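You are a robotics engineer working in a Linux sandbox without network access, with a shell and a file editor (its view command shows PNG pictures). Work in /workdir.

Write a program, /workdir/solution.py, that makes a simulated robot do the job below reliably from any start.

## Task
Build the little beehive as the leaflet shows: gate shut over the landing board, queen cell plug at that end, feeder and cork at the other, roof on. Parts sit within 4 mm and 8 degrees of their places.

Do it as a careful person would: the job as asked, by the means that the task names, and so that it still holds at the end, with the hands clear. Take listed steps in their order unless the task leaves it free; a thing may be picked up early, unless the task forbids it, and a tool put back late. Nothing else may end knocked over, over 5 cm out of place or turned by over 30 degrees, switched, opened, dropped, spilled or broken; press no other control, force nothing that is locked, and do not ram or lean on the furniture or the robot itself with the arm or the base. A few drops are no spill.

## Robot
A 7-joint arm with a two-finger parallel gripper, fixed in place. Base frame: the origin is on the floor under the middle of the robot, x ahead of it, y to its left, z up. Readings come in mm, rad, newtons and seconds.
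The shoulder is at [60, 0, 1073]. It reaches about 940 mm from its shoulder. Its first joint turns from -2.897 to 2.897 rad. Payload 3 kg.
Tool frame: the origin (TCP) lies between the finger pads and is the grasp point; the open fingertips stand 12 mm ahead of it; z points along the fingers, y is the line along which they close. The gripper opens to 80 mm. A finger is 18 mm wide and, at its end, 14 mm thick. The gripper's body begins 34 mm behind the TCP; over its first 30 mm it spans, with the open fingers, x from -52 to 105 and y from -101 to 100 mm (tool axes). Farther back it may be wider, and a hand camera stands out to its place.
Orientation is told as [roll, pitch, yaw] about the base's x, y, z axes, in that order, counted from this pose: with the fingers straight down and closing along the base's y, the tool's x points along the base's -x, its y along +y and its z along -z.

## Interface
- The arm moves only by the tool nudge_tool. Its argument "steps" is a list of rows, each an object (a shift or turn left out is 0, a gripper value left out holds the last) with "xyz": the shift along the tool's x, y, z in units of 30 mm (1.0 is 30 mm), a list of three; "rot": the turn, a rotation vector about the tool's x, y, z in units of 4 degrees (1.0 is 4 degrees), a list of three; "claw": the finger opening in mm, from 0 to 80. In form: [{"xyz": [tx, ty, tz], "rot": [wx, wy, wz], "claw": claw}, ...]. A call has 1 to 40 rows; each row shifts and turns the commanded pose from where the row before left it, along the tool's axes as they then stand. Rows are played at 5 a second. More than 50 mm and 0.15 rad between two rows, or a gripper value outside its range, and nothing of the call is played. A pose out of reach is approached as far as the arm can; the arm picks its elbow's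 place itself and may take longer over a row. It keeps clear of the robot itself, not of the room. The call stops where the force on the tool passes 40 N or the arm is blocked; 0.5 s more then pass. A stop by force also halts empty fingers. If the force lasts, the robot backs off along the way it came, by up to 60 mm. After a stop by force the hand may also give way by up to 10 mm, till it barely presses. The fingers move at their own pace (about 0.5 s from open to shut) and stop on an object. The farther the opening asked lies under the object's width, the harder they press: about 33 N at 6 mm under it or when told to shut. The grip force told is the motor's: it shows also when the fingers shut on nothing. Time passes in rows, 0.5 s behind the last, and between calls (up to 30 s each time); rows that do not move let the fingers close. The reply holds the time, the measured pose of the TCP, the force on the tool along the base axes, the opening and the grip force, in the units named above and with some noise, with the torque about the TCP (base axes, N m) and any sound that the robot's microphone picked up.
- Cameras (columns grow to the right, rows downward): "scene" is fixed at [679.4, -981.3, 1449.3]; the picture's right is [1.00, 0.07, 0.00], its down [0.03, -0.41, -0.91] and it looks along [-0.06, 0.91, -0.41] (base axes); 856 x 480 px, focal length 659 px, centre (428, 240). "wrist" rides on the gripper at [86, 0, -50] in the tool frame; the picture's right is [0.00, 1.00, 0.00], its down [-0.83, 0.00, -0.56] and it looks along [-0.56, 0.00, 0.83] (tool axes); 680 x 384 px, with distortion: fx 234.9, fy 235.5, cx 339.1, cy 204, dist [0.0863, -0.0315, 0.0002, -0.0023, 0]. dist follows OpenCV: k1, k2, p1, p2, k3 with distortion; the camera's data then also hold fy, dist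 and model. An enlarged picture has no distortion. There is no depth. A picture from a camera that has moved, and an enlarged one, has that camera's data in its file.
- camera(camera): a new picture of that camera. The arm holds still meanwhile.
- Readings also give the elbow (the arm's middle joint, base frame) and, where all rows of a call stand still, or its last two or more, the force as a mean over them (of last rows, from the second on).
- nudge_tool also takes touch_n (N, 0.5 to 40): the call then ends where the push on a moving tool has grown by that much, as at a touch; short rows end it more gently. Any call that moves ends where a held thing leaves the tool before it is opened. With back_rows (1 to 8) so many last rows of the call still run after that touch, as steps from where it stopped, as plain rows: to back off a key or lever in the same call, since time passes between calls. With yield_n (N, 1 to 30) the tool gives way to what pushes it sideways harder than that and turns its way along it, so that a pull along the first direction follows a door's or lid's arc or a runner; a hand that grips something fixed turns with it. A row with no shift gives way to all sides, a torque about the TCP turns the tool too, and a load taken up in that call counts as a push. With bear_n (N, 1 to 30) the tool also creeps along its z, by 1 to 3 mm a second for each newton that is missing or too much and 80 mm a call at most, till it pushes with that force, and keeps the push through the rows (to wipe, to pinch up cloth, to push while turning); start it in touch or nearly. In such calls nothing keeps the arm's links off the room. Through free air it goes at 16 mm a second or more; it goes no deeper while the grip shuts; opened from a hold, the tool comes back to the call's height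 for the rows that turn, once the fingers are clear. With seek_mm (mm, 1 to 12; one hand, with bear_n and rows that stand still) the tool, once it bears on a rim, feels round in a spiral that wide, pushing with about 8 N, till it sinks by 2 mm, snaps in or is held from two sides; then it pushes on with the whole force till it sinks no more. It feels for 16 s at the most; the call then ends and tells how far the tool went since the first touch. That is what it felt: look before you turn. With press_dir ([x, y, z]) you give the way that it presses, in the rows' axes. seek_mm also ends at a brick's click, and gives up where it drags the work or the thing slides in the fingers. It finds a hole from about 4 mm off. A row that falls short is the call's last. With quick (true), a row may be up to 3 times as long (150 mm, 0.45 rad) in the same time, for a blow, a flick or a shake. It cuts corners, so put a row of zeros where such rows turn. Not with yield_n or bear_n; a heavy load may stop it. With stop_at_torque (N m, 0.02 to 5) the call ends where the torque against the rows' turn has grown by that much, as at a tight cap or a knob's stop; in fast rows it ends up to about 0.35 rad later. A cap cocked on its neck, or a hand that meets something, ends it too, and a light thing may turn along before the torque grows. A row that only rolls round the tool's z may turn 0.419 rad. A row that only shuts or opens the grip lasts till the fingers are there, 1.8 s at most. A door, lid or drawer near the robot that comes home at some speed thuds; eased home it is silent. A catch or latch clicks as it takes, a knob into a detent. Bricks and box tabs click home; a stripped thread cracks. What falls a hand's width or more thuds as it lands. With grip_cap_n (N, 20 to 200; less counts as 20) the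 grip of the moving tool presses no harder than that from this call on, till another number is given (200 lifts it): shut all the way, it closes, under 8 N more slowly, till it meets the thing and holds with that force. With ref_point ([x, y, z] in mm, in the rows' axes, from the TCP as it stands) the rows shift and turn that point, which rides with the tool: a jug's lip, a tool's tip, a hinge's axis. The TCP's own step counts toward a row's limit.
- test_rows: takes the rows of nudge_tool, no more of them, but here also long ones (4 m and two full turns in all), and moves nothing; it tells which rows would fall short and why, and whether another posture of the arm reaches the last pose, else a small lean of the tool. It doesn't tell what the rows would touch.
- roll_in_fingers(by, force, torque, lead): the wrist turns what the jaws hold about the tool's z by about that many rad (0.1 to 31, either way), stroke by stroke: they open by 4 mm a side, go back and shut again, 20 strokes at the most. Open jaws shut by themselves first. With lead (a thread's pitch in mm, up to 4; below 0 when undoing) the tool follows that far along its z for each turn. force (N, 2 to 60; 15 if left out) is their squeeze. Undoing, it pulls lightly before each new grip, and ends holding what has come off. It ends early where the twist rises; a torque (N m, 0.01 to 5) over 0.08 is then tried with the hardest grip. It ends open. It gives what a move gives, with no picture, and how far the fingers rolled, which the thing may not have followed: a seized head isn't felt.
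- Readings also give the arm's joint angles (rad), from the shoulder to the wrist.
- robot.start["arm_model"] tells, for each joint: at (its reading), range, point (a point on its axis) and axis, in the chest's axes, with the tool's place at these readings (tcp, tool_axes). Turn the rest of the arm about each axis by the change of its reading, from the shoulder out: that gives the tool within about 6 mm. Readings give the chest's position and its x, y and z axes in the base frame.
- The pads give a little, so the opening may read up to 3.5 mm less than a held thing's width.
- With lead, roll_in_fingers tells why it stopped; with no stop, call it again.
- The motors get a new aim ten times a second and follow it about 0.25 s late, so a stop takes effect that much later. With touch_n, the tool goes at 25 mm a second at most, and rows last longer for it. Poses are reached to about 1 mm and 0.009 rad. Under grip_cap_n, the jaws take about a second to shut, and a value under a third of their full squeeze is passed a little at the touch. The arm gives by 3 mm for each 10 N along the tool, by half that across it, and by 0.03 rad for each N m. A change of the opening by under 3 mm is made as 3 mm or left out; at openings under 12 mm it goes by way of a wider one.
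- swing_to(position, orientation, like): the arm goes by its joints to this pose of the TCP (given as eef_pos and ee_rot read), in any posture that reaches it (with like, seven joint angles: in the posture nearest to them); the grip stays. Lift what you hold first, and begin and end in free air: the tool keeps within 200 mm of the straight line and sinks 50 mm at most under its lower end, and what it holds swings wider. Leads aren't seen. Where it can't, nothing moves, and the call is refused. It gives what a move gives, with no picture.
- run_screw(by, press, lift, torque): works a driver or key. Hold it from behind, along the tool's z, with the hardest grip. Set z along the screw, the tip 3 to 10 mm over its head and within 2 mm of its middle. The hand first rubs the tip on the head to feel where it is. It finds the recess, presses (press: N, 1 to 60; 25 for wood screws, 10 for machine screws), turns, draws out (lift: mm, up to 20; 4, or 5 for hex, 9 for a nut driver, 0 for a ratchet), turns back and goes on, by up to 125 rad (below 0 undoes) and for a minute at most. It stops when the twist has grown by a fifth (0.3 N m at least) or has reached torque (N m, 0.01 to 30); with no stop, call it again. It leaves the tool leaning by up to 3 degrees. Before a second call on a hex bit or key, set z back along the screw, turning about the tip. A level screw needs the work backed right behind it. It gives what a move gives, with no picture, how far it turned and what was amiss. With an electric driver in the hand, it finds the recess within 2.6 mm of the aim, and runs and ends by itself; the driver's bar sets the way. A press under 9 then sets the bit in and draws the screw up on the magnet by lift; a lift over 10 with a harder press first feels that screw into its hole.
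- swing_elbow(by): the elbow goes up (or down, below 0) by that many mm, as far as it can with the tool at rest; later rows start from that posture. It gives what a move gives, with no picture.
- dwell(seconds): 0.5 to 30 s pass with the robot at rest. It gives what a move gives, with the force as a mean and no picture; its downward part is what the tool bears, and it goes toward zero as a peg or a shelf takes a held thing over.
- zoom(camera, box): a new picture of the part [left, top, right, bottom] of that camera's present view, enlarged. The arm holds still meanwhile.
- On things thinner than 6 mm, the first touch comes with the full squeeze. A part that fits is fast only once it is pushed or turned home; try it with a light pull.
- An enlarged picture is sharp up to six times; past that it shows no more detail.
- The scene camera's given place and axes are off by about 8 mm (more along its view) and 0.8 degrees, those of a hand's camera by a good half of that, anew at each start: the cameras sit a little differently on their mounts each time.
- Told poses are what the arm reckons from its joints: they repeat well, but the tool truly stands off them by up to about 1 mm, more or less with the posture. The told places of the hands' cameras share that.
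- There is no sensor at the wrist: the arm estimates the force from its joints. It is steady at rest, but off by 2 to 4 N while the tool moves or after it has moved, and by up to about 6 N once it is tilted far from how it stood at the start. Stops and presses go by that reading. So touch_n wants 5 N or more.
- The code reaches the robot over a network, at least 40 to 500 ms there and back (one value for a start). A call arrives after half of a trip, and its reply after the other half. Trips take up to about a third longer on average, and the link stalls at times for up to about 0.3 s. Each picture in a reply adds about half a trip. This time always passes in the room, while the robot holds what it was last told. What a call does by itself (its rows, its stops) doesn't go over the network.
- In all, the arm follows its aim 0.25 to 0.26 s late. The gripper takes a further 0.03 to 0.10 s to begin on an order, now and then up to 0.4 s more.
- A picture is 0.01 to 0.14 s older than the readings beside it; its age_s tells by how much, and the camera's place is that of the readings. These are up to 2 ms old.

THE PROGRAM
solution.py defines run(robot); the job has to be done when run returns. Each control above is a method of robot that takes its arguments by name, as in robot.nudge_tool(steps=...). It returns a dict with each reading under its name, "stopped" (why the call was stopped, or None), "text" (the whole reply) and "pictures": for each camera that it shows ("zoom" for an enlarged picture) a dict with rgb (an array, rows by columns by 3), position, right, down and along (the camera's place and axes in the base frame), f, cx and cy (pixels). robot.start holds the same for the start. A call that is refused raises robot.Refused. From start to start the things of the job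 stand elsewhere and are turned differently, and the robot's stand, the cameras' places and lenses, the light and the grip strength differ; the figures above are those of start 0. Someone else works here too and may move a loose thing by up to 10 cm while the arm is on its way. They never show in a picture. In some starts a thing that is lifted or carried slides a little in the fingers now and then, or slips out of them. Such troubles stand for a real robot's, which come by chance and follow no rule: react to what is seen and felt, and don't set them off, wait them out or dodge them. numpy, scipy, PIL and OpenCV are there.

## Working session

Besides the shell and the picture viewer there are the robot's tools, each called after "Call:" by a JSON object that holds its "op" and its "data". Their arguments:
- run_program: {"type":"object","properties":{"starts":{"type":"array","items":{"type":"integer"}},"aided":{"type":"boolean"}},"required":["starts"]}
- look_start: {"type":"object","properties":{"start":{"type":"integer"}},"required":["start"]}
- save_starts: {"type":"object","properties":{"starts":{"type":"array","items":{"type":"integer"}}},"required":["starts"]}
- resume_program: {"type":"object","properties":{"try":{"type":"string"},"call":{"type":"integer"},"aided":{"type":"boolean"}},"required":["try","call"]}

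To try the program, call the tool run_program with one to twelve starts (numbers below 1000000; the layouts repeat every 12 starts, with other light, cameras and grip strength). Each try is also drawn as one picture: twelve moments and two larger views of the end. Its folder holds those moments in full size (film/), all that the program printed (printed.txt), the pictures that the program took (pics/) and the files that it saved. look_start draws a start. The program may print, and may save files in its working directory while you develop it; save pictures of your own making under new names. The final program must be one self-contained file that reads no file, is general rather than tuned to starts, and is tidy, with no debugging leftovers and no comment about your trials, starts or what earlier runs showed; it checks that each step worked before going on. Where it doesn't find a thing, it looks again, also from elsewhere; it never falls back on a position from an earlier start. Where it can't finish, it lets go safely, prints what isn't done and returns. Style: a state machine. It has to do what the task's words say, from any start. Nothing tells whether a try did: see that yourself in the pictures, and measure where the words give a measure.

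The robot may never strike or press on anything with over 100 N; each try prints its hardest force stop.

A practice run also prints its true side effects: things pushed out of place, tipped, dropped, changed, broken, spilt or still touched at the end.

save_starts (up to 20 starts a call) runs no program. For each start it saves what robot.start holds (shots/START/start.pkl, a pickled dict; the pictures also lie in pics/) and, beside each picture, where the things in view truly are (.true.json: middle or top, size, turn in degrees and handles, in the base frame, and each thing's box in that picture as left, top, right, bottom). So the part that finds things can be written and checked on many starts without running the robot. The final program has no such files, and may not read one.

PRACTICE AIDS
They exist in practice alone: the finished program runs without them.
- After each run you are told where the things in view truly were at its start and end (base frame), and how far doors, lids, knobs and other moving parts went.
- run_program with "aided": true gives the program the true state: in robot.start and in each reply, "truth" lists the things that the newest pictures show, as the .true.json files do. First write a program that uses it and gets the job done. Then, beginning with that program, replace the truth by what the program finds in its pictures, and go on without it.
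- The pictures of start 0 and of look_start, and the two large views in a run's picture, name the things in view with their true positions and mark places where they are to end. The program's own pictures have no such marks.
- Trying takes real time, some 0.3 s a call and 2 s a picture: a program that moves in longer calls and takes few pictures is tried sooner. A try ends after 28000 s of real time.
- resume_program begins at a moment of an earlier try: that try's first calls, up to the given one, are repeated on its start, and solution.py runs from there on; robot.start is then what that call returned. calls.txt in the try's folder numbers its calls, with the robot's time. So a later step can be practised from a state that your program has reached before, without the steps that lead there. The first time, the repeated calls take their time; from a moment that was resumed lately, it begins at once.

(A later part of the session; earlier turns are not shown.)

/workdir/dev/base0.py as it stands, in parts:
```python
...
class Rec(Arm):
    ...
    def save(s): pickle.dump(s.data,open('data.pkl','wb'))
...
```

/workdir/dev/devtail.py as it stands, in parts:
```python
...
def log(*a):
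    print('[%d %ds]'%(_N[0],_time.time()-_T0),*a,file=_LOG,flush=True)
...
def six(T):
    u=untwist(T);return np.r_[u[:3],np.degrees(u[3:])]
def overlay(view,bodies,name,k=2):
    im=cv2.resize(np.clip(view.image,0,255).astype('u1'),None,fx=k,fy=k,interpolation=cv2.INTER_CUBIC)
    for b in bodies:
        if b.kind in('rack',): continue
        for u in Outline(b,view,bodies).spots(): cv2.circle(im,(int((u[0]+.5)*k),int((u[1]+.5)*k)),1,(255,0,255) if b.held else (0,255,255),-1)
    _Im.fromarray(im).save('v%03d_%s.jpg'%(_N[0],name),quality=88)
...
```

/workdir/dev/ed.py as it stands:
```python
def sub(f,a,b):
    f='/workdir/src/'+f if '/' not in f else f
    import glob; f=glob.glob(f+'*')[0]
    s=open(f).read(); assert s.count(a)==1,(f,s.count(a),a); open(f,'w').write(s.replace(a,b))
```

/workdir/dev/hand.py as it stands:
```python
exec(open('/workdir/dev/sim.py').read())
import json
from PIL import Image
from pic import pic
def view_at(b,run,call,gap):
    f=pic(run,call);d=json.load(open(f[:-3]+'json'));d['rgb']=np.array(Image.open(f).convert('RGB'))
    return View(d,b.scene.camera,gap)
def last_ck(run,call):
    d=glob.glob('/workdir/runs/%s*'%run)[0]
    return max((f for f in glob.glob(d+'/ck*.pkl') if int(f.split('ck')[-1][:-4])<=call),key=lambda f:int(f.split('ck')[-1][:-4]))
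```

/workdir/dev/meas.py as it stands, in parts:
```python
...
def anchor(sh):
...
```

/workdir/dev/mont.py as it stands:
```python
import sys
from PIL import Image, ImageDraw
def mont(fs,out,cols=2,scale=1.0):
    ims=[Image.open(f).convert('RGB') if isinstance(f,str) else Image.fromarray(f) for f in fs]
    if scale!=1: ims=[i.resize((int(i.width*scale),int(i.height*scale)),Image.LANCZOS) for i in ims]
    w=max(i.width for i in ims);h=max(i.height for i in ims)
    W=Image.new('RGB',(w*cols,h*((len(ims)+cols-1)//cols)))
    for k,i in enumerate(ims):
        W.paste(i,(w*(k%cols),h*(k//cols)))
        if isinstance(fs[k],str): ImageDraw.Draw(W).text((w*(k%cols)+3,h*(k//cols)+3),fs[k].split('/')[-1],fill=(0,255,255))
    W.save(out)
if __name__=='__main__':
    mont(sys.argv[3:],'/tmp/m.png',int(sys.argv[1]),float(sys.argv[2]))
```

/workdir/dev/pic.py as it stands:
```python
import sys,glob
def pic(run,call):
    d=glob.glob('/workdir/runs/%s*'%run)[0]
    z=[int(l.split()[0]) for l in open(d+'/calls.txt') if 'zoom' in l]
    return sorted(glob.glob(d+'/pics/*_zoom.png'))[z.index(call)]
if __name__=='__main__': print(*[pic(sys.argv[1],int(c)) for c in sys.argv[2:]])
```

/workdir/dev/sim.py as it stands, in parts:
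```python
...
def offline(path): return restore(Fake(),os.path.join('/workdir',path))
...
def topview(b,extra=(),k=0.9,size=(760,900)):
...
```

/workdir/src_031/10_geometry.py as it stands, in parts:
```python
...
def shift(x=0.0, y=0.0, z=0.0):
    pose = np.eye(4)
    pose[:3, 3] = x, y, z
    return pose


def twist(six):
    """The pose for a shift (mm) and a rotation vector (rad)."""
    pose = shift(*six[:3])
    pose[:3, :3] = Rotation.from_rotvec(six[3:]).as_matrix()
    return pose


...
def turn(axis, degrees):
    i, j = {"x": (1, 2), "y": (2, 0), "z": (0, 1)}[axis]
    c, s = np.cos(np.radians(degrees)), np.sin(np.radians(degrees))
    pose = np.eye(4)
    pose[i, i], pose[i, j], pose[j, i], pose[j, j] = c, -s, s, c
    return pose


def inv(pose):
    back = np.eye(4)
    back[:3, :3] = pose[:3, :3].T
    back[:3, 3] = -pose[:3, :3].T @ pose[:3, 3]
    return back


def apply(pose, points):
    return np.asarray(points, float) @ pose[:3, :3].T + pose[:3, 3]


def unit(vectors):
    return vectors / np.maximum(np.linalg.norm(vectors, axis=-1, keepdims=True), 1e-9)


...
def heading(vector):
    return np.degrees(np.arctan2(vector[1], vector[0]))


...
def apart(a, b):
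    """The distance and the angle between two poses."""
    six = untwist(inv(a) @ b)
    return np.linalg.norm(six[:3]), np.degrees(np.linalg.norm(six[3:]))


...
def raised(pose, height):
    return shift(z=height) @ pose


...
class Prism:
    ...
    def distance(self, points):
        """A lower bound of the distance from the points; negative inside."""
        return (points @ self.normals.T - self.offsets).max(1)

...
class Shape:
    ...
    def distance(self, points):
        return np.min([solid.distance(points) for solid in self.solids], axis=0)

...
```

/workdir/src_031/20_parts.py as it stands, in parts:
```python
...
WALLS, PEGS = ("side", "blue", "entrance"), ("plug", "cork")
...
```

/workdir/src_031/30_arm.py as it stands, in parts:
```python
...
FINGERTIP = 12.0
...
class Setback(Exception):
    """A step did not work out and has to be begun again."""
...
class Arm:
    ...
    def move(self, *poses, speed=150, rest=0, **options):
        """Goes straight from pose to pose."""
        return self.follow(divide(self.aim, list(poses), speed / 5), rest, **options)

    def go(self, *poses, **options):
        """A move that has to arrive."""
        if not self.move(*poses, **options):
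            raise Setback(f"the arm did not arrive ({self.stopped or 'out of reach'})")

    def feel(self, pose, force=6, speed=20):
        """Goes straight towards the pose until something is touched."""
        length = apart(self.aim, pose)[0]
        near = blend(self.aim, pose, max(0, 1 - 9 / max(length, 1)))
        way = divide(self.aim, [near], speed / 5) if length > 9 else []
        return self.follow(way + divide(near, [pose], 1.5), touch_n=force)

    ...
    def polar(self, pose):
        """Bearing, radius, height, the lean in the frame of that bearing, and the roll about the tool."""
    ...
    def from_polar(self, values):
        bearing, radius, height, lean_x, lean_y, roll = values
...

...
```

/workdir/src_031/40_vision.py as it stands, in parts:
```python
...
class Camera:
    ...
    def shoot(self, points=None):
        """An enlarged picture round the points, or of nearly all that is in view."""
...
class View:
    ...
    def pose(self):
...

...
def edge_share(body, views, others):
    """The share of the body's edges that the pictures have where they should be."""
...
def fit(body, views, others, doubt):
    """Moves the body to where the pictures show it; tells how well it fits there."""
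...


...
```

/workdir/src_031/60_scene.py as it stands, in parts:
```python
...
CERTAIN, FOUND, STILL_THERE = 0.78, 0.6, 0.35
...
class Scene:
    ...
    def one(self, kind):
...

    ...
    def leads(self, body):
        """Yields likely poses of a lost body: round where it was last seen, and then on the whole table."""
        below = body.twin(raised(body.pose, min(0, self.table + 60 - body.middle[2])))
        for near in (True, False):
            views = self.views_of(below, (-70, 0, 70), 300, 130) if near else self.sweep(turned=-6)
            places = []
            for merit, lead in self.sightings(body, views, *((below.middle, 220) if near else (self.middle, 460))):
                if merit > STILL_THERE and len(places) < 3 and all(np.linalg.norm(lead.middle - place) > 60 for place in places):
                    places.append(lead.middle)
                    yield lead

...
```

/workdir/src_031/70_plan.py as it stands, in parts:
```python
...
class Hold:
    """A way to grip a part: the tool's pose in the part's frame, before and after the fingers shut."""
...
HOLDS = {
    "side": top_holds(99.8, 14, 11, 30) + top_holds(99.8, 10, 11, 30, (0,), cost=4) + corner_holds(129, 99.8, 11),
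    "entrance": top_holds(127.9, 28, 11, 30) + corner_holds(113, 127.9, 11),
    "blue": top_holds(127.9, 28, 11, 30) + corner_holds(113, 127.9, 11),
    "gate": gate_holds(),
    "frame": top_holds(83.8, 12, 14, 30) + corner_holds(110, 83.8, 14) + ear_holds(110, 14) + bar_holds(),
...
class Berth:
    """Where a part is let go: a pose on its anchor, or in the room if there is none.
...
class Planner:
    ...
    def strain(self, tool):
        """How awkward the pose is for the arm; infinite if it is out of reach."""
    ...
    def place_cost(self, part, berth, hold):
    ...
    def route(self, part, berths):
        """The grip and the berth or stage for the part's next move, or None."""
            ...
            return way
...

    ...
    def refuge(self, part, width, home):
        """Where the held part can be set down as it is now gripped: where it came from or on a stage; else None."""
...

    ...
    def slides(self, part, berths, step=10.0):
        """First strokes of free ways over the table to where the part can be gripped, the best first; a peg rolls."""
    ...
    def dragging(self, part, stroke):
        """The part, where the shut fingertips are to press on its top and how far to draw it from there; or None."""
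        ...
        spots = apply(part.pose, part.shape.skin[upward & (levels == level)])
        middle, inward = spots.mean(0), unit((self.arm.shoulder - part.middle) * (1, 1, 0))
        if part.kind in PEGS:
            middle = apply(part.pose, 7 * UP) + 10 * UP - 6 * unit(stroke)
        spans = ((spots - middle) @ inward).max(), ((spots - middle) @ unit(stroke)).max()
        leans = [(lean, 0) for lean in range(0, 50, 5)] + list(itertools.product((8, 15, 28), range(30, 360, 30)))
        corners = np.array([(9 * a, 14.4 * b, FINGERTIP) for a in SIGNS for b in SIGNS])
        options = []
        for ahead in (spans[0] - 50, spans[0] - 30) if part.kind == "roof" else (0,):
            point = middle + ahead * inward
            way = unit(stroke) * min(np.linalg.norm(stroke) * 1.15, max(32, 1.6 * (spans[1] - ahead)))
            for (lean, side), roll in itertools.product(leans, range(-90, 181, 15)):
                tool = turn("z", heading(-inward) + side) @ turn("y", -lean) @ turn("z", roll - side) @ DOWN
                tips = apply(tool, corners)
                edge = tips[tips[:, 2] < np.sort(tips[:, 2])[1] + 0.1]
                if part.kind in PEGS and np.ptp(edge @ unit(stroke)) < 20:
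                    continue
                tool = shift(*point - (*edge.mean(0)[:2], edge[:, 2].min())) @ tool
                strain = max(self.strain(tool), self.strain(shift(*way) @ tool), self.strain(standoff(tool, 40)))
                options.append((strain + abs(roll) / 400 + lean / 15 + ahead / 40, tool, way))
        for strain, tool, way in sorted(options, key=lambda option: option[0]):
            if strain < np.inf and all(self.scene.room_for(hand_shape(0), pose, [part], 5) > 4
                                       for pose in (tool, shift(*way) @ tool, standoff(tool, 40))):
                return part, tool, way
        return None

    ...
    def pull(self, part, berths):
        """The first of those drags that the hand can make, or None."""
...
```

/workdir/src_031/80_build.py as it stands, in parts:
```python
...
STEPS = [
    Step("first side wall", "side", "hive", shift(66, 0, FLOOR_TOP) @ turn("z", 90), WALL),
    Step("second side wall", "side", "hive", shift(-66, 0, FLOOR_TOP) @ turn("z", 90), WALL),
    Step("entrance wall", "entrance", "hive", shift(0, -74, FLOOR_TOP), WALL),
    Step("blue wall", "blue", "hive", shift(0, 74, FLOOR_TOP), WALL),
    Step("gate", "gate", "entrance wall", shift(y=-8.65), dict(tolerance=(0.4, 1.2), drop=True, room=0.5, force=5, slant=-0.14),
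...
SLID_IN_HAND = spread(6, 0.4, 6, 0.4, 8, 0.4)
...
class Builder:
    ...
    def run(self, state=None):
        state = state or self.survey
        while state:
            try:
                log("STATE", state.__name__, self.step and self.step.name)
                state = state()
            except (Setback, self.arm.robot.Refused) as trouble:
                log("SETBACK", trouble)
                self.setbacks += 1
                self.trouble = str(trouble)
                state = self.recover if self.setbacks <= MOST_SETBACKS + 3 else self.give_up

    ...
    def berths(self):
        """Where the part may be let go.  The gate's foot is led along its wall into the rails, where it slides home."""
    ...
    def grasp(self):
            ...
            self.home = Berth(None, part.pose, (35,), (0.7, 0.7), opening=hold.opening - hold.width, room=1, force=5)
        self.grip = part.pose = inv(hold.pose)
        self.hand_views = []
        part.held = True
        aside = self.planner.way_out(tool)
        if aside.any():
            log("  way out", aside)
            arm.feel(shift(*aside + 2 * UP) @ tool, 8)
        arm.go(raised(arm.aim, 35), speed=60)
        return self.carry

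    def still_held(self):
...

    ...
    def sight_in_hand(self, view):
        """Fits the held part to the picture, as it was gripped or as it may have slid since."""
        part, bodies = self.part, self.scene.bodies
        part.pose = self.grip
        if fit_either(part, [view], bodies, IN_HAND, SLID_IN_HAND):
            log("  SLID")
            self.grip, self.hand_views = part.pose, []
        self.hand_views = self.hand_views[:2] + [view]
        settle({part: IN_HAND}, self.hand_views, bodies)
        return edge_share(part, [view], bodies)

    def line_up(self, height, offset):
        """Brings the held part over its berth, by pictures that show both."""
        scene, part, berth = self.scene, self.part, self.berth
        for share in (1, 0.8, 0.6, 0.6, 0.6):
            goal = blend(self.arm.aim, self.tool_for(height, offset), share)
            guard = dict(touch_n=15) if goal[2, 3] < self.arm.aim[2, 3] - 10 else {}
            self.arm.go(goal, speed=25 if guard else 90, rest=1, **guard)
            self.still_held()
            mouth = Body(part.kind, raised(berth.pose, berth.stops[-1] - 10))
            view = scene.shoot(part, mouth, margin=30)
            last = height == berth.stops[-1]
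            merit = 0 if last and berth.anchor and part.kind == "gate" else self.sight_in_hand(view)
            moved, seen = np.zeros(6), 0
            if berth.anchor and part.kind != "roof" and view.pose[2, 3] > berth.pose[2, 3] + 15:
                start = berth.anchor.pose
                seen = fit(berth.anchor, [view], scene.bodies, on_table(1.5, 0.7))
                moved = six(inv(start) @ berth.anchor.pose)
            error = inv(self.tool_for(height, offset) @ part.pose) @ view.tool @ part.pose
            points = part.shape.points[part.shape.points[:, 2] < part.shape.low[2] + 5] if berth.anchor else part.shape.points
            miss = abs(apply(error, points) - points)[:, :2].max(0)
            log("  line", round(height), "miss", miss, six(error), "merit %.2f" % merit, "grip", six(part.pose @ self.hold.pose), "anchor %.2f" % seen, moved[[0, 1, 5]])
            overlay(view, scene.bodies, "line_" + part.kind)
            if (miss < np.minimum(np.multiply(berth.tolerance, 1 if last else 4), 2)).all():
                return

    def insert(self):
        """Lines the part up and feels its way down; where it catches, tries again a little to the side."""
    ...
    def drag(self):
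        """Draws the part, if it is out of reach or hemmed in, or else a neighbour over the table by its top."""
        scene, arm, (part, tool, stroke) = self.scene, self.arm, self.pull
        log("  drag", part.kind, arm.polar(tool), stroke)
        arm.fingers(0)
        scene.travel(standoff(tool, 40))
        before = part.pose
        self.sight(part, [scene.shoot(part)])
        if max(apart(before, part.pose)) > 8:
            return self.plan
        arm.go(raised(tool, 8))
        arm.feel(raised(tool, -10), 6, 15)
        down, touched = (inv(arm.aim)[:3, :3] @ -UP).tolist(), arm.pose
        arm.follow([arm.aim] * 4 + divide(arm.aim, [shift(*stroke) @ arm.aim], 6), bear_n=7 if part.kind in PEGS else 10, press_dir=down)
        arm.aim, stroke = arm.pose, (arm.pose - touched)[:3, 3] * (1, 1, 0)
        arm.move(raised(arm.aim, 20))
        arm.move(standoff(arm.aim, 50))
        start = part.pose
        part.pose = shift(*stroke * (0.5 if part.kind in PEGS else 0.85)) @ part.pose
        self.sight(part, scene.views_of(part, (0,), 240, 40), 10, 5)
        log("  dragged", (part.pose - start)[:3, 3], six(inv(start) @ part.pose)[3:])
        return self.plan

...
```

```bash
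cd /workdir && cat > /tmp/r1.py <<'E'
exec(open('/workdir/dev/hand.py').read())
b=offline(last_ck('031_start113',526));b.step=STEPS[-1];part=b.part=b.scene.one('roof');P=b.planner
print(part.middle,heading(part.pose[:3,0]))
part.pose=shift(986,278,part.pose[2,3])@turn('z',22)
t=time.time();S=P.slides(part,b.berths());print(S,time.time()-t)
for s in S[:1]: print(P.dragging(part,s))
for lean in range(20,75,5):
    r=max(r for r in range(700,1000,2) if P.strain(b.arm.from_polar([16,r,779,0,-np.radians(lean),0]))<np.inf) if lean<66 else 0
    print(lean,r)
Image.fromarray(topview(b)).save('/tmp/m.png')
E
python3 /tmp/r1.py
```

```text
[906.51 220.05 766.63] 21.32687383692063
[array([-166.89,  -67.43,    0.  ]), array([-176.16,  -71.18,    0.  ]), array([-129.81,  -52.44,    0.  ]), array([-170.64,  -58.16,    0.  ]), array([-139.08,  -56.19,    0.  ]), array([-133.55,  -43.17,    0.  ])] 1.9547700881958008
None
20 856
25 868
30 876
35 884
40 888
45 892
50 892
55 890
60 886
65 880
70 0
```

```bash
cd /workdir && cat > /tmp/e1.py <<'E'
import sys; sys.path.insert(0,'/workdir/dev')
from ed import sub
# roof: nearer edge
sub('70_','''        for ahead in (spans[0] - 50, spans[0] - 30) if part.kind == "roof" else (0,):
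            point = middle + ahead * inward
            way = unit(stroke) * min(np.linalg.norm(stroke) * 1.15, max(32, 1.6 * (spans[1] - ahead)))
''','''        for ahead in spans[0] - np.array([50, 30, 18, 8, 2]) if part.kind == "roof" else (0,):
            point = middle + ahead * inward
            way = unit(stroke) * min(np.linalg.norm(stroke) * 1.15, max(16 if ahead else 32, 1.6 * (spans[1] - ahead)))
''')
sub('70_','strain + abs(roll) / 400 + lean / 15 + ahead / 40, tool, way','strain + abs(roll) / 400 + lean / 15 + 90 / np.linalg.norm(way), tool, way')
# own place first
sub('60_','''        """Yields likely poses of a lost body: round where it was last seen, and then on the whole table."""
''','''        """Yields likely poses of a lost body: where it was last seen, round there, and then on the whole table."""
        if body.lost:
            yield body
''')
sub('80_','''        arm.feel(raised(tool, -10), 6, 15)
''','''        arm.feel(raised(tool, -10), 6, 15)
        arm.move(raised(arm.aim, -1.5), speed=10)
''')
sub('80_','''        arm.go(raised(arm.aim, 35), speed=60)
        return self.carry
''','''        arm.go(raised(arm.aim, 35), speed=60, rest=1)
        self.still_held()
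        self.sight_in_hand(scene.shoot(part, margin=30))
        part.pose, self.hand_views = self.grip, []
        return self.carry
''')
sub('80_','''        self.hand_views = self.hand_views[:2] + [view]
''','''        if part.kind not in PEGS and edge_share(part, [view], bodies) < 0.42:
            self.find_swung(view)
        self.hand_views = self.hand_views[:2] + [view]
''')
sub('80_','''    def line_up(self, height, offset):
''','''    def find_swung(self, view):
        """Finds a held part that has swung far round between the fingers; it is a setback if its berth no longer suits."""
        part, hold, found = self.part, self.hold, [(FOUND, self.part.pose)]
        for angle, depth in itertools.product(range(-90, 91, 10), (0, 10, 20)):
            part.pose = turn("y", angle) @ shift(z=depth) @ inv(hold.pose)
            share = fit(part, [view], self.scene.bodies, SLID_IN_HAND)
            if part.shape.distance(apply(inv(part.pose), [(x, 0, FINGERTIP - 2) for x in (-7, 7)] + [(0, 0, 0)])).min() < hold.width / 2:
                found.append((share, part.pose))
        self.grip = part.pose = max(found, key=lambda pair: pair[0])[1]
        self.hand_views = []
        log("  SWUNG", round(max(share for share, _ in found), 2), six(part.pose @ hold.pose))
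        if len(found) > 1 and self.planner.place_cost(part, self.berth, Hold(inv(part.pose), hold.width, hold.width)) == np.inf:
            raise Setback(f"the {self.step.name} has swung round in the fingers")

    def line_up(self, height, offset):
''')
E
python3 /tmp/e1.py; cat dev/ed.py; python3 /tmp/r1.py | head -12
```

```text
def sub(f,a,b):
    f='/workdir/src/'+f if '/' not in f else f
    import glob; f=glob.glob(f+'*')[0]
    s=open(f).read(); assert s.count(a)==1,(f,s.count(a),a); open(f,'w').write(s.replace(a,b))
[906.51 220.05 766.63] 21.32687383692063
[array([-166.89,  -67.43,    0.  ]), array([-176.16,  -71.18,    0.  ]), array([-129.81,  -52.44,    0.  ]), array([-170.64,  -58.16,    0.  ]), array([-139.08,  -56.19,    0.  ]), array([-133.55,  -43.17,    0.  ])] 1.8788034915924072
(<__main__.Body object at 0x7f81c9d56850>, array([[ -0.54,  -0.64,   0.55, 895.83],
       [ -0.68,   0.71,   0.16, 255.65],
       [ -0.5 ,  -0.29,  -0.82, 786.86],
       [  0.  ,   0.  ,   0.  ,   1.  ]]), array([-14.83,  -5.99,   0.  ]))
20 856
25 868
30 876
35 884
40 888
45 892
```

```bash
cd /workdir && cat > /tmp/e2.py <<'E'
import sys; sys.path.insert(0,'/workdir/dev')
from ed import sub
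sub('70_','strain + abs(roll) / 400 + lean / 15 + 90 / np.linalg.norm(way), tool, way','strain + abs(roll) / 400 + lean / 15 + ahead / 40 + 30 / np.linalg.norm(way), tool, way')
sub('70_','''                edge = tips[tips[:, 2] < np.sort(tips[:, 2])[1] + 0.1]
''','''                edge = tips[tips[:, 2] < (np.sort(tips[:, 2])[1] + 0.1 if part.kind in PEGS else tips[:, 2].min() + 1)]
''')
E
python3 /tmp/e2.py; cat > /tmp/r2.py <<'E'
exec(open('/workdir/dev/hand.py').read())
b=offline(last_ck('031_start113',526));b.step=STEPS[-1];part=b.part=b.scene.one('roof');P=b.planner
part.pose=shift(986,278,part.pose[2,3])@turn('z',22)
for k in range(12):
    if P.route(part,b.berths()): print('route');break
    _,tool,way=P.pull(part,b.berths());print(b.arm.polar(tool),way,apply(inv(part.pose),apply(tool,[0,0,12])))
    part.pose=shift(*way*.75)@part.pose
b=offline(last_ck('031_start114',113));part=b.part=b.scene.one('entrance');b.step=STEPS[2];P=b.planner
b.hold,b.berth=P.route(part,b.berths());print(six(b.hold.pose));b.home=Berth(None, part.pose, (35,), (0.7, 0.7), opening=19, room=1, force=5)
b.hold=min(HOLDS['entrance'],key=lambda h:max(apart(h.pose,twist([0,0,111.9,-np.pi,0,0]))))
part.held=True;b.arm.gap=11
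for call in (113,116,126,186):
    v=view_at(b,'031_start114',call,11);b.grip=inv(b.hold.pose);b.hand_views=[];b.arm.aim=v.tool
    try: print(b.sight_in_hand(v))
    except Setback as e: print(e)
    overlay(v,b.scene.bodies,'h%d'%call)
    r=P.refuge(part,11,b.home);print(r and (six(r.pose),b.arm.polar(r.pose@inv(part.pose))))
part.held=False;part.pose=r.pose
for k in range(4):
    h,be=P.route(part,b.berths());print(six(h.pose),be.anchor and be.anchor.kind,six(be.pose));part.pose=be.pose
    if be.anchor: break
E
python3 /tmp/r2.py; python3 dev/mont.py 2 0.55 /tmp/v*_h1*.jpg
```

```text
[ 16.7  875.29 783.42   0.    -0.61   0.  ] [-14.83  -5.99   0.  ] [-84.56   7.84  32.96]
[ 16.63 864.54 783.32   0.    -0.52   0.  ] [-14.83  -5.99   0.  ] [-84.23   7.91  32.3 ]
[ 16.57 879.19 783.42  -0.    -0.61   0.  ] [-31.87 -12.88   0.  ] [-56.86   5.41  32.96]
[ 16.41 855.9  783.11   0.    -0.44   0.  ] [-31.53 -12.74   0.  ] [-56.3    5.51  31.6 ]
[ 16.25 850.28 783.11   0.    -0.44   0.  ] [-60.85 -24.58   0.  ] [-36.62   3.68  31.6 ]
[ 17.02 801.31 782.04   0.07  -0.12  13.9 ] [-60.11 -24.29   0.  ] [-38.65  20.39  29.53]
route
[   0.     0.   111.9 -180.     0.     0. ]
  SWUNG 0.91 [-12.87  -0.71  20.3   -0.17 -61.81   0.7 ]
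the entrance wall has swung round in the fingers
(array([325.1 , 450.67, 740.53,  -0.02,  -0.15, -45.04]), array([ 60.86, 525.34, 873.34,  -1.04,   0.29,  74.86]))
  SWUNG 0.84 [-16.17  -0.59  21.92   0.21 -55.5    0.58]
the entrance wall has swung round in the fingers
(array([325.1 , 450.67, 740.53,  -0.02,  -0.15, -45.04]), array([ 60.55, 524.85, 878.15,  -0.94,   0.26,  75.03]))
  SWUNG 0.88 [-18.82  -0.43  20.69  -0.23 -64.87   0.4 ]
the entrance wall has swung round in the fingers
(array([325.1 , 450.67, 740.53,  -0.02,  -0.15, -45.04]), array([ 60.74, 525.3 , 878.23,  -1.09,   0.3 ,  74.65]))
  SWUNG 0.94 [-18.81  -0.41  20.37  -0.21 -65.29  -0.11]
the entrance wall has swung round in the fingers
(array([325.1 , 450.67, 740.53,  -0.02,  -0.15, -45.04]), array([ 60.73, 525.27, 878.  ,  -1.1 ,   0.31,  74.08]))
[   0.     0.   111.9 -180.     0.     0. ] hive [501.05 328.79 764.1    0.    -0.1  -39.45]
```

View /tmp/m.png

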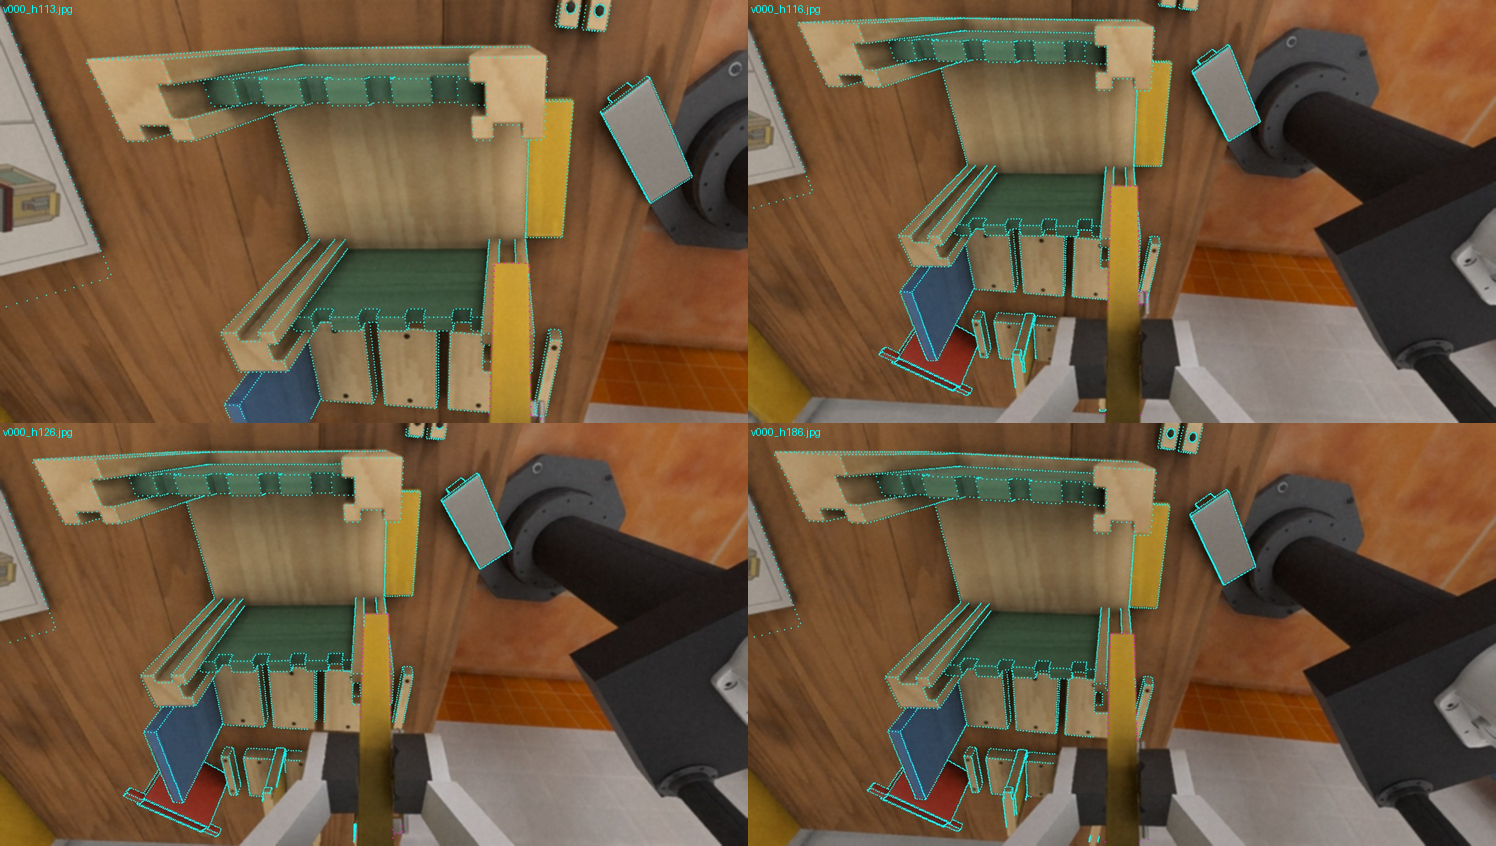

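```bash
cd /workdir && cat > /tmp/e3.py <<'E'
import sys; sys.path.insert(0,'/workdir/dev')
from ed import sub
sub('80_','''            except (Setback, self.arm.robot.Refused) as trouble:
                log("SETBACK", trouble)
''','''            except (Setback, self.arm.robot.Refused, ValueError, cv2.error) as trouble:
                log("SETBACK", type(trouble).__name__ * (type(trouble) is not Setback), trouble)
''')
sub('80_','''        self.sight_in_hand(scene.shoot(part, margin=30))
''','''        merit = self.sight_in_hand(scene.shoot(part, margin=30))
        log("  lifted %.2f" % merit, six(part.pose @ hold.pose))
''')
E
python3 /tmp/e3.py; ./mk "dict()"; ./dryall; cat inj
```

```text
2517 solution.py
00:11  roof | 01:10  roof | 02:12  roof | 03:10  roof | 04:12  roof | 05:11  roof | 06:10  roof | 07:12  roof | 08:11  roof | 09:14  roof | 10:12  roof | 11:13  roof | #!/bin/sh
# ./inj RUN : what followed each injected drop
for f in runs/$1*/log.txt; do echo "== $(basename $(dirname $f)) $(tail -1 $f | cut -c1-14)"; grep -E "INJECT|refound|SETBACK|GIVEUP|CHECKPOINT|route hold|  drag |STATE (press|shove|centre)" $f | python3 -c "
import sys,re
on=False;out=''
for l in sys.stdin:
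    n=l.split()[0][1:];l=re.sub(r' +',' ',l.split(']',1)[1].strip()).replace('[ ','[')
    if l.startswith('INJECT'): on=True;out='['+n+'] '+l[7:];continue
    if l.startswith('SETBACK') and not on and 'injected' not in l: on=True;out='['+n+'] NOMINAL'
    if not on or 'injected' in l or 'slipped out' in l and 'NOMINAL' not in out: continue
    if l.startswith('CHECKPOINT'): print(' ',out+' OK');on=False
    elif l.startswith('GIVEUP'): print(' ',out+' **GIVEUP');on=False
    elif l.startswith('refound'): out+=' >found'+l[l.index('['):].replace('. ',' ').replace('.]',']')
    elif l.startswith('route'): out+=' >'+('stage' if 'berth None' in l else 'place')
    elif l.startswith('drag'): out+=' >drag'
    elif l.startswith('STATE'): out+=' >'+l.split()[1]
    else: out+=' !'+n+':'+l[8:].replace('the ','')[:34]
if on: print(' ',out+' ...')
"; done | cut -c1-${W:-330}
```

Call:
{"op": "run_program", "data": {"starts": [120,121,122,123,124,125,126,127,128,129,130,131]}}

```text
start 120: the program ran to its end; ended at 1101 s after 626 calls; force stops 0; side effects: none; picture: runs/032_start120/film.png
truly, at the start (base frame, mm): hive floor middle [561.0, 330.0, 816.0], turned 138.0 degrees; notched side wall middle [385.0, 442.0, 790.0], turned -45.0 degrees; notched side wall middle [435.0, 491.0, 790.0], turned -45.0 degrees; blue end wall middle [484.0, 541.0, 804.0], turned -45.0 degrees; entrance wall middle [322.0, 378.0, 804.0], turned -45.0 degrees; wax frame middle [212.0, 516.0, 782.0], turned -45.0 degrees; wax frame middle [258.0, 562.0, 782.0], turned -45.0 degrees; wax frame middle [304.0, 608.0, 782.0], turned -45.0 degrees; red feeder middle [578.0, 576.0, 782.0], turned 152.0 degrees; entrance gate middle [546.0, 170.0, 758.0], turned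 125.0 degrees; cover board middle [752.0, 325.0, 748.0], turned 49.0 degrees; cover board middle [733.0, 103.0, 748.0], turned -43.0 degrees; queen cell plug middle [624.0, 75.0, 750.0], turned 152.0 degrees; cork stopper middle [697.0, 4.0, 773.0], turned -45.0 degrees; hive roof middle [891.0, 187.0, 766.0], turned -114.0 degrees
truly, at the end (base frame, mm): hive floor middle [564.0, 332.0, 816.0], turned 139.0 degrees; notched side wall middle [605.0, 278.0, 814.0], turned -131.0 degrees; blue end wall middle [505.0, 265.0, 828.0], turned -41.0 degrees; cover board middle [536.0, 299.0, 864.0], turned 139.0 degrees; cover board middle [575.0, 344.0, 864.0], turned 139.0 degrees; hive roof middle [554.0, 320.0, 897.0], turned -41.0 degrees; leaflet middle [789.0, 600.0, 873.0], turned -50.0 degrees
The hive is built.

start 121: the program ran to its end; ended at 1132 s after 557 calls; force stops 0; side effects: none; picture: runs/032_start121/film.png
truly, at the start (base frame, mm): hive floor middle [546.0, 502.0, 816.0], turned 133.0 degrees; notched side wall middle [315.0, 513.0, 790.0], turned -45.0 degrees; notched side wall middle [364.0, 562.0, 790.0], turned -45.0 degrees; blue end wall middle [414.0, 612.0, 804.0], turned -45.0 degrees; entrance wall middle [251.0, 449.0, 804.0], turned -45.0 degrees; wax frame middle [141.0, 587.0, 782.0], turned -45.0 degrees; wax frame middle [187.0, 633.0, 782.0], turned -45.0 degrees; wax frame middle [233.0, 679.0, 782.0], turned -45.0 degrees; red feeder middle [361.0, 796.0, 782.0], turned 46.0 degrees; entrance gate middle [422.0, 303.0, 745.0], turned 102.0 degrees; cover board middle [604.0, 321.0, 748.0], turned 12.0 degrees; cover board middle [713.0, 121.0, 748.0], turned -25.0 degrees; queen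 cell plug middle [504.0, 255.0, 750.0], turned -117.0 degrees; cork stopper middle [626.0, 74.0, 773.0], turned -45.0 degrees; hive roof middle [890.0, 319.0, 766.0], turned -120.0 degrees
truly, at the end (base frame, mm): hive floor middle [548.0, 503.0, 816.0], turned 133.0 degrees; notched side wall middle [582.0, 445.0, 814.0], turned 43.0 degrees; blue end wall middle [483.0, 442.0, 828.0], turned -47.0 degrees; cover board middle [559.0, 513.0, 864.0], turned 133.0 degrees; cover board middle [516.0, 473.0, 864.0], turned 133.0 degrees; hive roof middle [537.0, 493.0, 897.0], turned -47.0 degrees; leaflet middle [716.0, 677.0, 873.0], turned -41.0 degrees
The hive is built.

start 122: the program ran to its end; ended at 1420 s after 676 calls; force stops 0; side effects: none; picture: runs/032_start122/film.png
truly, at the start (base frame, mm): hive floor middle [491.0, 392.0, 816.0], turned 125.0 degrees; notched side wall middle [315.0, 513.0, 790.0], turned -45.0 degrees; notched side wall middle [364.0, 562.0, 790.0], turned -45.0 degrees; blue end wall middle [414.0, 612.0, 804.0], turned -45.0 degrees; entrance wall middle [251.0, 449.0, 804.0], turned -45.0 degrees; wax frame middle [141.0, 587.0, 782.0], turned -45.0 degrees; wax frame middle [187.0, 633.0, 782.0], turned -45.0 degrees; wax frame middle [233.0, 679.0, 782.0], turned -45.0 degrees; red feeder middle [367.0, 839.0, 782.0], turned 175.0 degrees; entrance gate middle [410.0, 208.0, 745.0], turned -123.0 degrees; cover board middle [629.0, 274.0, 748.0], turned -144.0 degrees; cover board middle [680.0, 106.0, 748.0], turned 138.0 degrees; queen cell plug middle [497.0, 175.0, 750.0], turned 105.0 degrees; cork stopper middle [626.0, 74.0, 773.0], turned -45.0 degrees; hive roof middle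 [836.0, 241.0, 766.0], turned 42.0 degrees
truly, at the end (base frame, mm): hive floor middle [491.0, 392.0, 816.0], turned 125.0 degrees; notched side wall middle [517.0, 330.0, 814.0], turned -145.0 degrees; blue end wall middle [418.0, 340.0, 828.0], turned -55.0 degrees; cover board middle [455.0, 366.0, 864.0], turned -55.0 degrees; cover board middle [502.0, 400.0, 864.0], turned 126.0 degrees; hive roof middle [479.0, 383.0, 897.0], turned 125.0 degrees; leaflet middle [631.0, 637.0, 873.0], turned -55.0 degrees
The hive is built.

start 123: the program ran to its end; ended at 1249 s after 642 calls; force stops 0; side effects: none; picture: runs/032_start123/film.png
truly, at the start (base frame, mm): hive floor middle [593.0, 309.0, 816.0], turned -43.0 degrees; notched side wall middle [421.0, 407.0, 790.0], turned -45.0 degrees; notched side wall middle [470.0, 456.0, 790.0], turned -45.0 degrees; blue end wall middle [520.0, 506.0, 804.0], turned -45.0 degrees; entrance wall middle [357.0, 343.0, 804.0], turned -45.0 degrees; wax frame middle [247.0, 481.0, 782.0], turned -45.0 degrees; wax frame middle [293.0, 527.0, 782.0], turned -45.0 degrees; wax frame middle [339.0, 573.0, 782.0], turned -45.0 degrees; red feeder middle [521.0, 683.0, 782.0], turned -63.0 degrees; entrance gate middle [676.0, 123.0, 745.0], turned 54.0 degrees; cover board middle [780.0, 259.0, 748.0], turned 47.0 degrees; cover board middle [817.0, 43.0, 748.0], turned -52.0 degrees; queen cell plug middle [534.0, 156.0, 750.0], turned 77.0 degrees; cork stopper middle [732.0, -32.0, 773.0], turned -45.0 degrees; hive roof middle [917.0, 177.0, 766.0], turned -54.0 degrees
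truly, at the end (base frame, mm): hive floor middle [592.0, 307.0, 816.0], turned -43.0 degrees; notched side wall middle [651.0, 272.0, 814.0], turned -133.0 degrees; entrance wall middle [549.0, 261.0, 828.0], turned -43.0 degrees; entrance gate middle [540.0, 252.0, 809.0], turned -43.0 degrees; cover board middle [622.0, 339.0, 864.0], turned 137.0 degrees; cover board middle [581.0, 296.0, 864.0], turned -43.0 degrees; hive roof middle [603.0, 318.0, 897.0], turned -43.0 degrees; leaflet middle [817.0, 549.0, 873.0], turned -43.0 degrees
The hive is built.

start 124: the program ran to its end; ended at 1154 s after 645 calls; force stops 2, the hardest at 40 N; side effects: none; picture: runs/032_start124/film.png
truly, at the start (base frame, mm): hive floor middle [522.0, 311.0, 816.0], turned -43.0 degrees; notched side wall middle [385.0, 442.0, 790.0], turned -45.0 degrees; notched side wall middle [435.0, 491.0, 790.0], turned -45.0 degrees; blue end wall middle [484.0, 541.0, 804.0], turned -45.0 degrees; entrance wall middle [322.0, 378.0, 804.0], turned -45.0 degrees; wax frame middle [212.0, 516.0, 782.0], turned -45.0 degrees; wax frame middle [258.0, 562.0, 782.0], turned -45.0 degrees; wax frame middle [304.0, 608.0, 782.0], turned -45.0 degrees; red feeder middle [389.0, 726.0, 782.0], turned 120.0 degrees; entrance gate middle [552.0, 142.0, 785.0], turned -45.0 degrees; cover board middle [693.0, 244.0, 748.0], turned 40.0 degrees; cover board middle [758.0, 42.0, 748.0], turned -37.0 degrees; queen cell plug middle [578.0, 189.0, 750.0], turned -175.0 degrees; cork stopper middle [697.0, 4.0, 773.0], turned -45.0 degrees; hive roof middle [924.0, 161.0, 766.0], turned -60.0 degrees
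truly, at the end (base frame, mm): hive floor middle [522.0, 309.0, 816.0], turned -43.0 degrees; notched side wall middle [580.0, 275.0, 814.0], turned -133.0 degrees; entrance wall middle [479.0, 263.0, 828.0], turned -43.0 degrees; entrance gate middle [471.0, 254.0, 809.0], turned -43.0 degrees; cover board middle [512.0, 298.0, 864.0], turned 137.0 degrees; cover board middle [552.0, 341.0, 864.0], turned -43.0 degrees; hive roof middle [532.0, 320.0, 897.0], turned -43.0 degrees; leaflet middle [766.0, 556.0, 873.0], turned -55.0 degrees
The hive is built.

start 125: the program ran to its end; ended at 1059 s after 672 calls; force stops 0; side effects: none; picture: runs/032_start125/film.png
truly, at the start (base frame, mm): hive floor middle [471.0, 363.0, 816.0], turned -46.0 degrees; notched side wall middle [350.0, 477.0, 790.0], turned -45.0 degrees; notched side wall middle [400.0, 527.0, 790.0], turned -45.0 degrees; blue end wall middle [449.0, 576.0, 804.0], turned -45.0 degrees; entrance wall middle [286.0, 414.0, 804.0], turned -45.0 degrees; wax frame middle [177.0, 552.0, 782.0], turned -45.0 degrees; wax frame middle [223.0, 598.0, 782.0], turned -45.0 degrees; wax frame middle [269.0, 643.0, 782.0], turned -45.0 degrees; red feeder middle [381.0, 735.0, 782.0], turned -171.0 degrees; entrance gate middle [589.0, 206.0, 745.0], turned 115.0 degrees; cover board middle [630.0, 315.0, 748.0], turned 58.0 degrees; cover board middle [688.0, 156.0, 748.0], turned -45.0 degrees; queen cell plug middle [575.0, 85.0, 750.0], turned -136.0 degrees; cork stopper middle [661.0, 39.0, 773.0], turned -45.0 degrees; hive roof middle [905.0, 221.0, 766.0], turned 21.0 degrees
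truly, at the end (base frame, mm): hive floor middle [471.0, 362.0, 816.0], turned -46.0 degrees; notched side wall middle [528.0, 324.0, 814.0], turned -136.0 degrees; entrance wall middle [426.0, 318.0, 828.0], turned -46.0 degrees; entrance gate middle [417.0, 310.0, 809.0], turned -46.0 degrees; cover board middle [504.0, 393.0, 864.0], turned 134.0 degrees; cover board middle [461.0, 352.0, 864.0], turned -46.0 degrees; hive roof middle [482.0, 372.0, 897.0], turned 134.0 degrees; leaflet middle [678.0, 597.0, 873.0], turned -43.0 degrees
The hive is built.

start 126: the program ran to its end; ended at 899 s after 581 calls; force stops 0; side effects: none; picture: runs/032_start126/film.png
truly, at the start (base frame, mm): hive floor middle [538.0, 376.0, 816.0], turned -39.0 degrees; notched side wall middle [385.0, 513.0, 790.0], turned -45.0 degrees; notched side wall middle [435.0, 562.0, 790.0], turned -45.0 degrees; blue end wall middle [484.0, 612.0, 804.0], turned -45.0 degrees; entrance wall middle [322.0, 449.0, 804.0], turned -45.0 degrees; wax frame middle [212.0, 587.0, 782.0], turned -45.0 degrees; wax frame middle [258.0, 633.0, 782.0], turned -45.0 degrees; wax frame middle [304.0, 679.0, 782.0], turned -45.0 degrees; red feeder middle [400.0, 771.0, 782.0], turned -179.0 degrees; entrance gate middle [449.0, 237.0, 745.0], turned 88.0 degrees; cover board middle [674.0, 297.0, 748.0], turned 48.0 degrees; cover board middle [762.0, 104.0, 748.0], turned -45.0 degrees; queen cell plug middle [609.0, 148.0, 750.0], turned -95.0 degrees; cork stopper middle [697.0, 74.0, 773.0], turned -45.0 degrees; hive roof middle [851.0, 246.0, 766.0], turned 45.0 degrees
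truly, at the end (base frame, mm): hive floor middle [537.0, 376.0, 816.0], turned -40.0 degrees; notched side wall middle [597.0, 345.0, 814.0], turned -130.0 degrees; entrance wall middle [497.0, 327.0, 828.0], turned -40.0 degrees; entrance gate middle [488.0, 318.0, 809.0], turned -40.0 degrees; cover board middle [566.0, 410.0, 864.0], turned 140.0 degrees; cover board middle [528.0, 364.0, 864.0], turned -40.0 degrees; hive roof middle [546.0, 389.0, 897.0], turned 140.0 degrees
The hive is built.

start 127: the program ran to its end; ended at 1012 s after 625 calls; force stops 0; side effects: none; picture: runs/032_start127/film.png
truly, at the start (base frame, mm): hive floor middle [576.0, 298.0, 816.0], turned -61.0 degrees; notched side wall middle [421.0, 407.0, 790.0], turned -45.0 degrees; notched side wall middle [470.0, 456.0, 790.0], turned -45.0 degrees; blue end wall middle [520.0, 506.0, 804.0], turned -45.0 degrees; entrance wall middle [357.0, 343.0, 804.0], turned -45.0 degrees; wax frame middle [247.0, 481.0, 782.0], turned -45.0 degrees; wax frame middle [293.0, 527.0, 782.0], turned -45.0 degrees; wax frame middle [339.0, 573.0, 782.0], turned -45.0 degrees; red feeder middle [420.0, 707.0, 782.0], turned -109.0 degrees; entrance gate middle [433.0, 188.0, 745.0], turned -115.0 degrees; cover board middle [708.0, 199.0, 748.0], turned 47.0 degrees; cover board middle [754.0, 49.0, 748.0], turned -58.0 degrees; queen cell plug middle [560.0, 97.0, 750.0], turned -119.0 degrees; cork stopper middle [732.0, -32.0, 773.0], turned -45.0 degrees; hive roof middle [907.0, 164.0, 766.0], turned 156.0 degrees
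truly, at the end (base frame, mm): hive floor middle [574.0, 297.0, 816.0], turned -61.0 degrees; notched side wall middle [620.0, 247.0, 814.0], turned 29.0 degrees; entrance wall middle [520.0, 265.0, 828.0], turned -61.0 degrees; entrance gate middle [509.0, 259.0, 809.0], turned -61.0 degrees; cover board middle [613.0, 318.0, 864.0], turned 120.0 degrees; cover board middle [561.0, 289.0, 864.0], turned -61.0 degrees; hive roof middle [587.0, 304.0, 897.0], turned -61.0 degrees; leaflet middle [763.0, 546.0, 873.0], turned -31.0 degrees
The hive is built.

start 128: the program ran to its end; ended at 669 s after 279 calls; force stops 0; side effects: none; picture: runs/032_start128/film.png
truly, at the start (base frame, mm): hive floor middle [663.0, 384.0, 816.0], turned -134.0 degrees; notched side wall middle [421.0, 407.0, 790.0], turned -45.0 degrees; notched side wall middle [470.0, 456.0, 790.0], turned -45.0 degrees; blue end wall middle [520.0, 506.0, 804.0], turned -45.0 degrees; entrance wall middle [357.0, 343.0, 804.0], turned -45.0 degrees; wax frame middle [247.0, 481.0, 782.0], turned -45.0 degrees; wax frame middle [293.0, 527.0, 782.0], turned -45.0 degrees; wax frame middle [339.0, 573.0, 782.0], turned -45.0 degrees; red feeder middle [419.0, 663.0, 782.0], turned 125.0 degrees; entrance gate middle [513.0, 227.0, 745.0], turned -40.0 degrees; cover board middle [706.0, 157.0, 748.0], turned 47.0 degrees; cover board middle [774.0, 11.0, 748.0], turned -49.0 degrees; queen cell plug middle [591.0, 157.0, 750.0], turned -166.0 degrees; cork stopper middle [732.0, -32.0, 773.0], turned -45.0 degrees; hive roof middle [928.0, 114.0, 766.0], turned -55.0 degrees
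truly, at the end (base frame, mm): hive floor middle [684.0, 432.0, 816.0], turned -135.0 degrees; notched side wall middle [648.0, 375.0, 814.0], turned -45.0 degrees; notched side wall middle [470.0, 456.0, 790.0], turned -45.0 degrees; blue end wall middle [520.0, 506.0, 804.0], turned -45.0 degrees; entrance wall middle [357.0, 343.0, 804.0], turned -45.0 degrees; wax frame middle [247.0, 481.0, 782.0], turned -45.0 degrees; wax frame middle [293.0, 527.0, 782.0], turned -45.0 degrees; wax frame middle [339.0, 573.0, 782.0], turned -45.0 degrees; red feeder middle [419.0, 663.0, 782.0], turned 125.0 degrees; entrance gate middle [513.0, 227.0, 745.0], turned -40.0 degrees; cover board middle [706.0, 157.0, 748.0], turned 47.0 degrees; cover board middle [774.0, 11.0, 748.0], turned -49.0 degrees; queen cell plug middle [591.0, 157.0, 750.0], turned -166.0 degrees; cork stopper middle [732.0, -32.0, 773.0], turned -45.0 degrees; hive roof middle [928.0, 114.0, 766.0], turned -55.0 degrees; leaflet middle [856.0, 538.0, 873.0], turned -45.0 degrees
Not done: second side wall, entrance wall, blue wall, gate, first frame, second frame, third frame, feeder, first cover, second cover, queen cell plug, cork, roof - there is no grip on the second side wall

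start 129: the program ran to its end; ended at 926 s after 601 calls; force stops 0; side effects: none; picture: runs/032_start129/film.png
truly, at the start (base frame, mm): hive floor middle [586.0, -35.0, 816.0], turned -89.0 degrees; notched side wall middle [585.0, 140.0, 790.0], turned -90.0 degrees; notched side wall middle [655.0, 140.0, 790.0], turned -90.0 degrees; blue end wall middle [725.0, 140.0, 804.0], turned -90.0 degrees; entrance wall middle [495.0, 140.0, 804.0], turned -90.0 degrees; wax frame middle [515.0, 315.0, 782.0], turned -90.0 degrees; wax frame middle [580.0, 315.0, 782.0], turned -90.0 degrees; wax frame middle [645.0, 315.0, 782.0], turned -90.0 degrees; red feeder middle [878.0, 373.0, 782.0], turned -34.0 degrees; entrance gate middle [561.0, -196.0, 745.0], turned 130.0 degrees; cover board middle [665.0, -212.0, 748.0], turned 24.0 degrees; cover board middle [575.0, -397.0, 748.0], turned -95.0 degrees; queen cell plug middle [523.0, -280.0, 750.0], turned 121.0 degrees; cork stopper middle [495.0, -390.0, 773.0], turned -90.0 degrees; hive roof middle [759.0, -495.0, 766.0], turned 45.0 degrees
truly, at the end (base frame, mm): hive floor middle [584.0, -35.0, 816.0], turned -89.0 degrees; notched side wall middle [600.0, -101.0, 814.0], turned -179.0 degrees; entrance wall middle [521.0, -36.0, 828.0], turned -89.0 degrees; entrance gate middle [509.0, -36.0, 809.0], turned -88.0 degrees; cover board middle [569.0, -36.0, 864.0], turned 91.0 degrees; cover board middle [628.0, -35.0, 864.0], turned -89.0 degrees; hive roof middle [599.0, -36.0, 897.0], turned 91.0 degrees; leaflet middle [952.0, 63.0, 873.0], turned -80.0 degrees
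The hive is built.

start 130: the program ran to its end; ended at 1196 s after 800 calls; force stops 0; side effects: none; picture: runs/032_start130/film.png
truly, at the start (base frame, mm): hive floor middle [618.0, 310.0, 816.0], turned -44.0 degrees; notched side wall middle [456.0, 442.0, 790.0], turned -45.0 degrees; notched side wall middle [506.0, 491.0, 790.0], turned -45.0 degrees; blue end wall middle [555.0, 541.0, 804.0], turned -45.0 degrees; entrance wall middle [392.0, 378.0, 804.0], turned -45.0 degrees; wax frame middle [283.0, 516.0, 782.0], turned -45.0 degrees; wax frame middle [329.0, 562.0, 782.0], turned -45.0 degrees; wax frame middle [375.0, 608.0, 782.0], turned -45.0 degrees; red feeder middle [543.0, 712.0, 782.0], turned -143.0 degrees; entrance gate middle [511.0, 184.0, 745.0], turned -64.0 degrees; cover board middle [765.0, 247.0, 748.0], turned 48.0 degrees; cover board middle [799.0, 79.0, 748.0], turned -45.0 degrees; queen cell plug middle [645.0, 98.0, 750.0], turned 123.0 degrees; cork stopper middle [767.0, 4.0, 773.0], turned -45.0 degrees; hive roof middle [922.0, 180.0, 766.0], turned 47.0 degrees
truly, at the end (base frame, mm): hive floor middle [625.0, 319.0, 816.0], turned -44.0 degrees; notched side wall middle [682.0, 283.0, 814.0], turned -134.0 degrees; entrance wall middle [581.0, 274.0, 828.0], turned -44.0 degrees; entrance gate middle [572.0, 265.0, 809.0], turned -44.0 degrees; cover board middle [656.0, 351.0, 864.0], turned 135.0 degrees; cover board middle [616.0, 308.0, 864.0], turned -44.0 degrees; hive roof middle [636.0, 330.0, 897.0], turned 136.0 degrees; leaflet middle [884.0, 548.0, 873.0], turned -48.0 degrees
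The hive is built.

start 131: the program ran to its end; ended at 1133 s after 621 calls; force stops 0; side effects: none; picture: runs/032_start131/film.png
truly, at the start (base frame, mm): hive floor middle [491.0, 423.0, 816.0], turned 128.0 degrees; notched side wall middle [350.0, 548.0, 790.0], turned -45.0 degrees; notched side wall middle [400.0, 598.0, 790.0], turned -45.0 degrees; blue end wall middle [449.0, 647.0, 804.0], turned -45.0 degrees; entrance wall middle [286.0, 484.0, 804.0], turned -45.0 degrees; wax frame middle [177.0, 622.0, 782.0], turned -45.0 degrees; wax frame middle [223.0, 668.0, 782.0], turned -45.0 degrees; wax frame middle [269.0, 714.0, 782.0], turned -45.0 degrees; red feeder middle [398.0, 769.0, 782.0], turned 137.0 degrees; entrance gate middle [576.0, 292.0, 745.0], turned 117.0 degrees; cover board middle [696.0, 382.0, 748.0], turned 48.0 degrees; cover board middle [723.0, 175.0, 748.0], turned -45.0 degrees; queen cell plug middle [578.0, 191.0, 750.0], turned -31.0 degrees; cork stopper middle [661.0, 110.0, 773.0], turned -45.0 degrees; hive roof middle [913.0, 274.0, 766.0], turned 87.0 degrees
truly, at the end (base frame, mm): hive floor middle [497.0, 425.0, 816.0], turned 129.0 degrees; notched side wall middle [527.0, 365.0, 814.0], turned -141.0 degrees; blue end wall middle [427.0, 369.0, 828.0], turned -51.0 degrees; cover board middle [463.0, 398.0, 864.0], turned 129.0 degrees; cover board middle [508.0, 434.0, 864.0], turned -51.0 degrees; hive roof middle [486.0, 414.0, 897.0], turned 129.0 degrees; leaflet middle [714.0, 706.0, 873.0], turned -49.0 degrees
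The hive is built.
```

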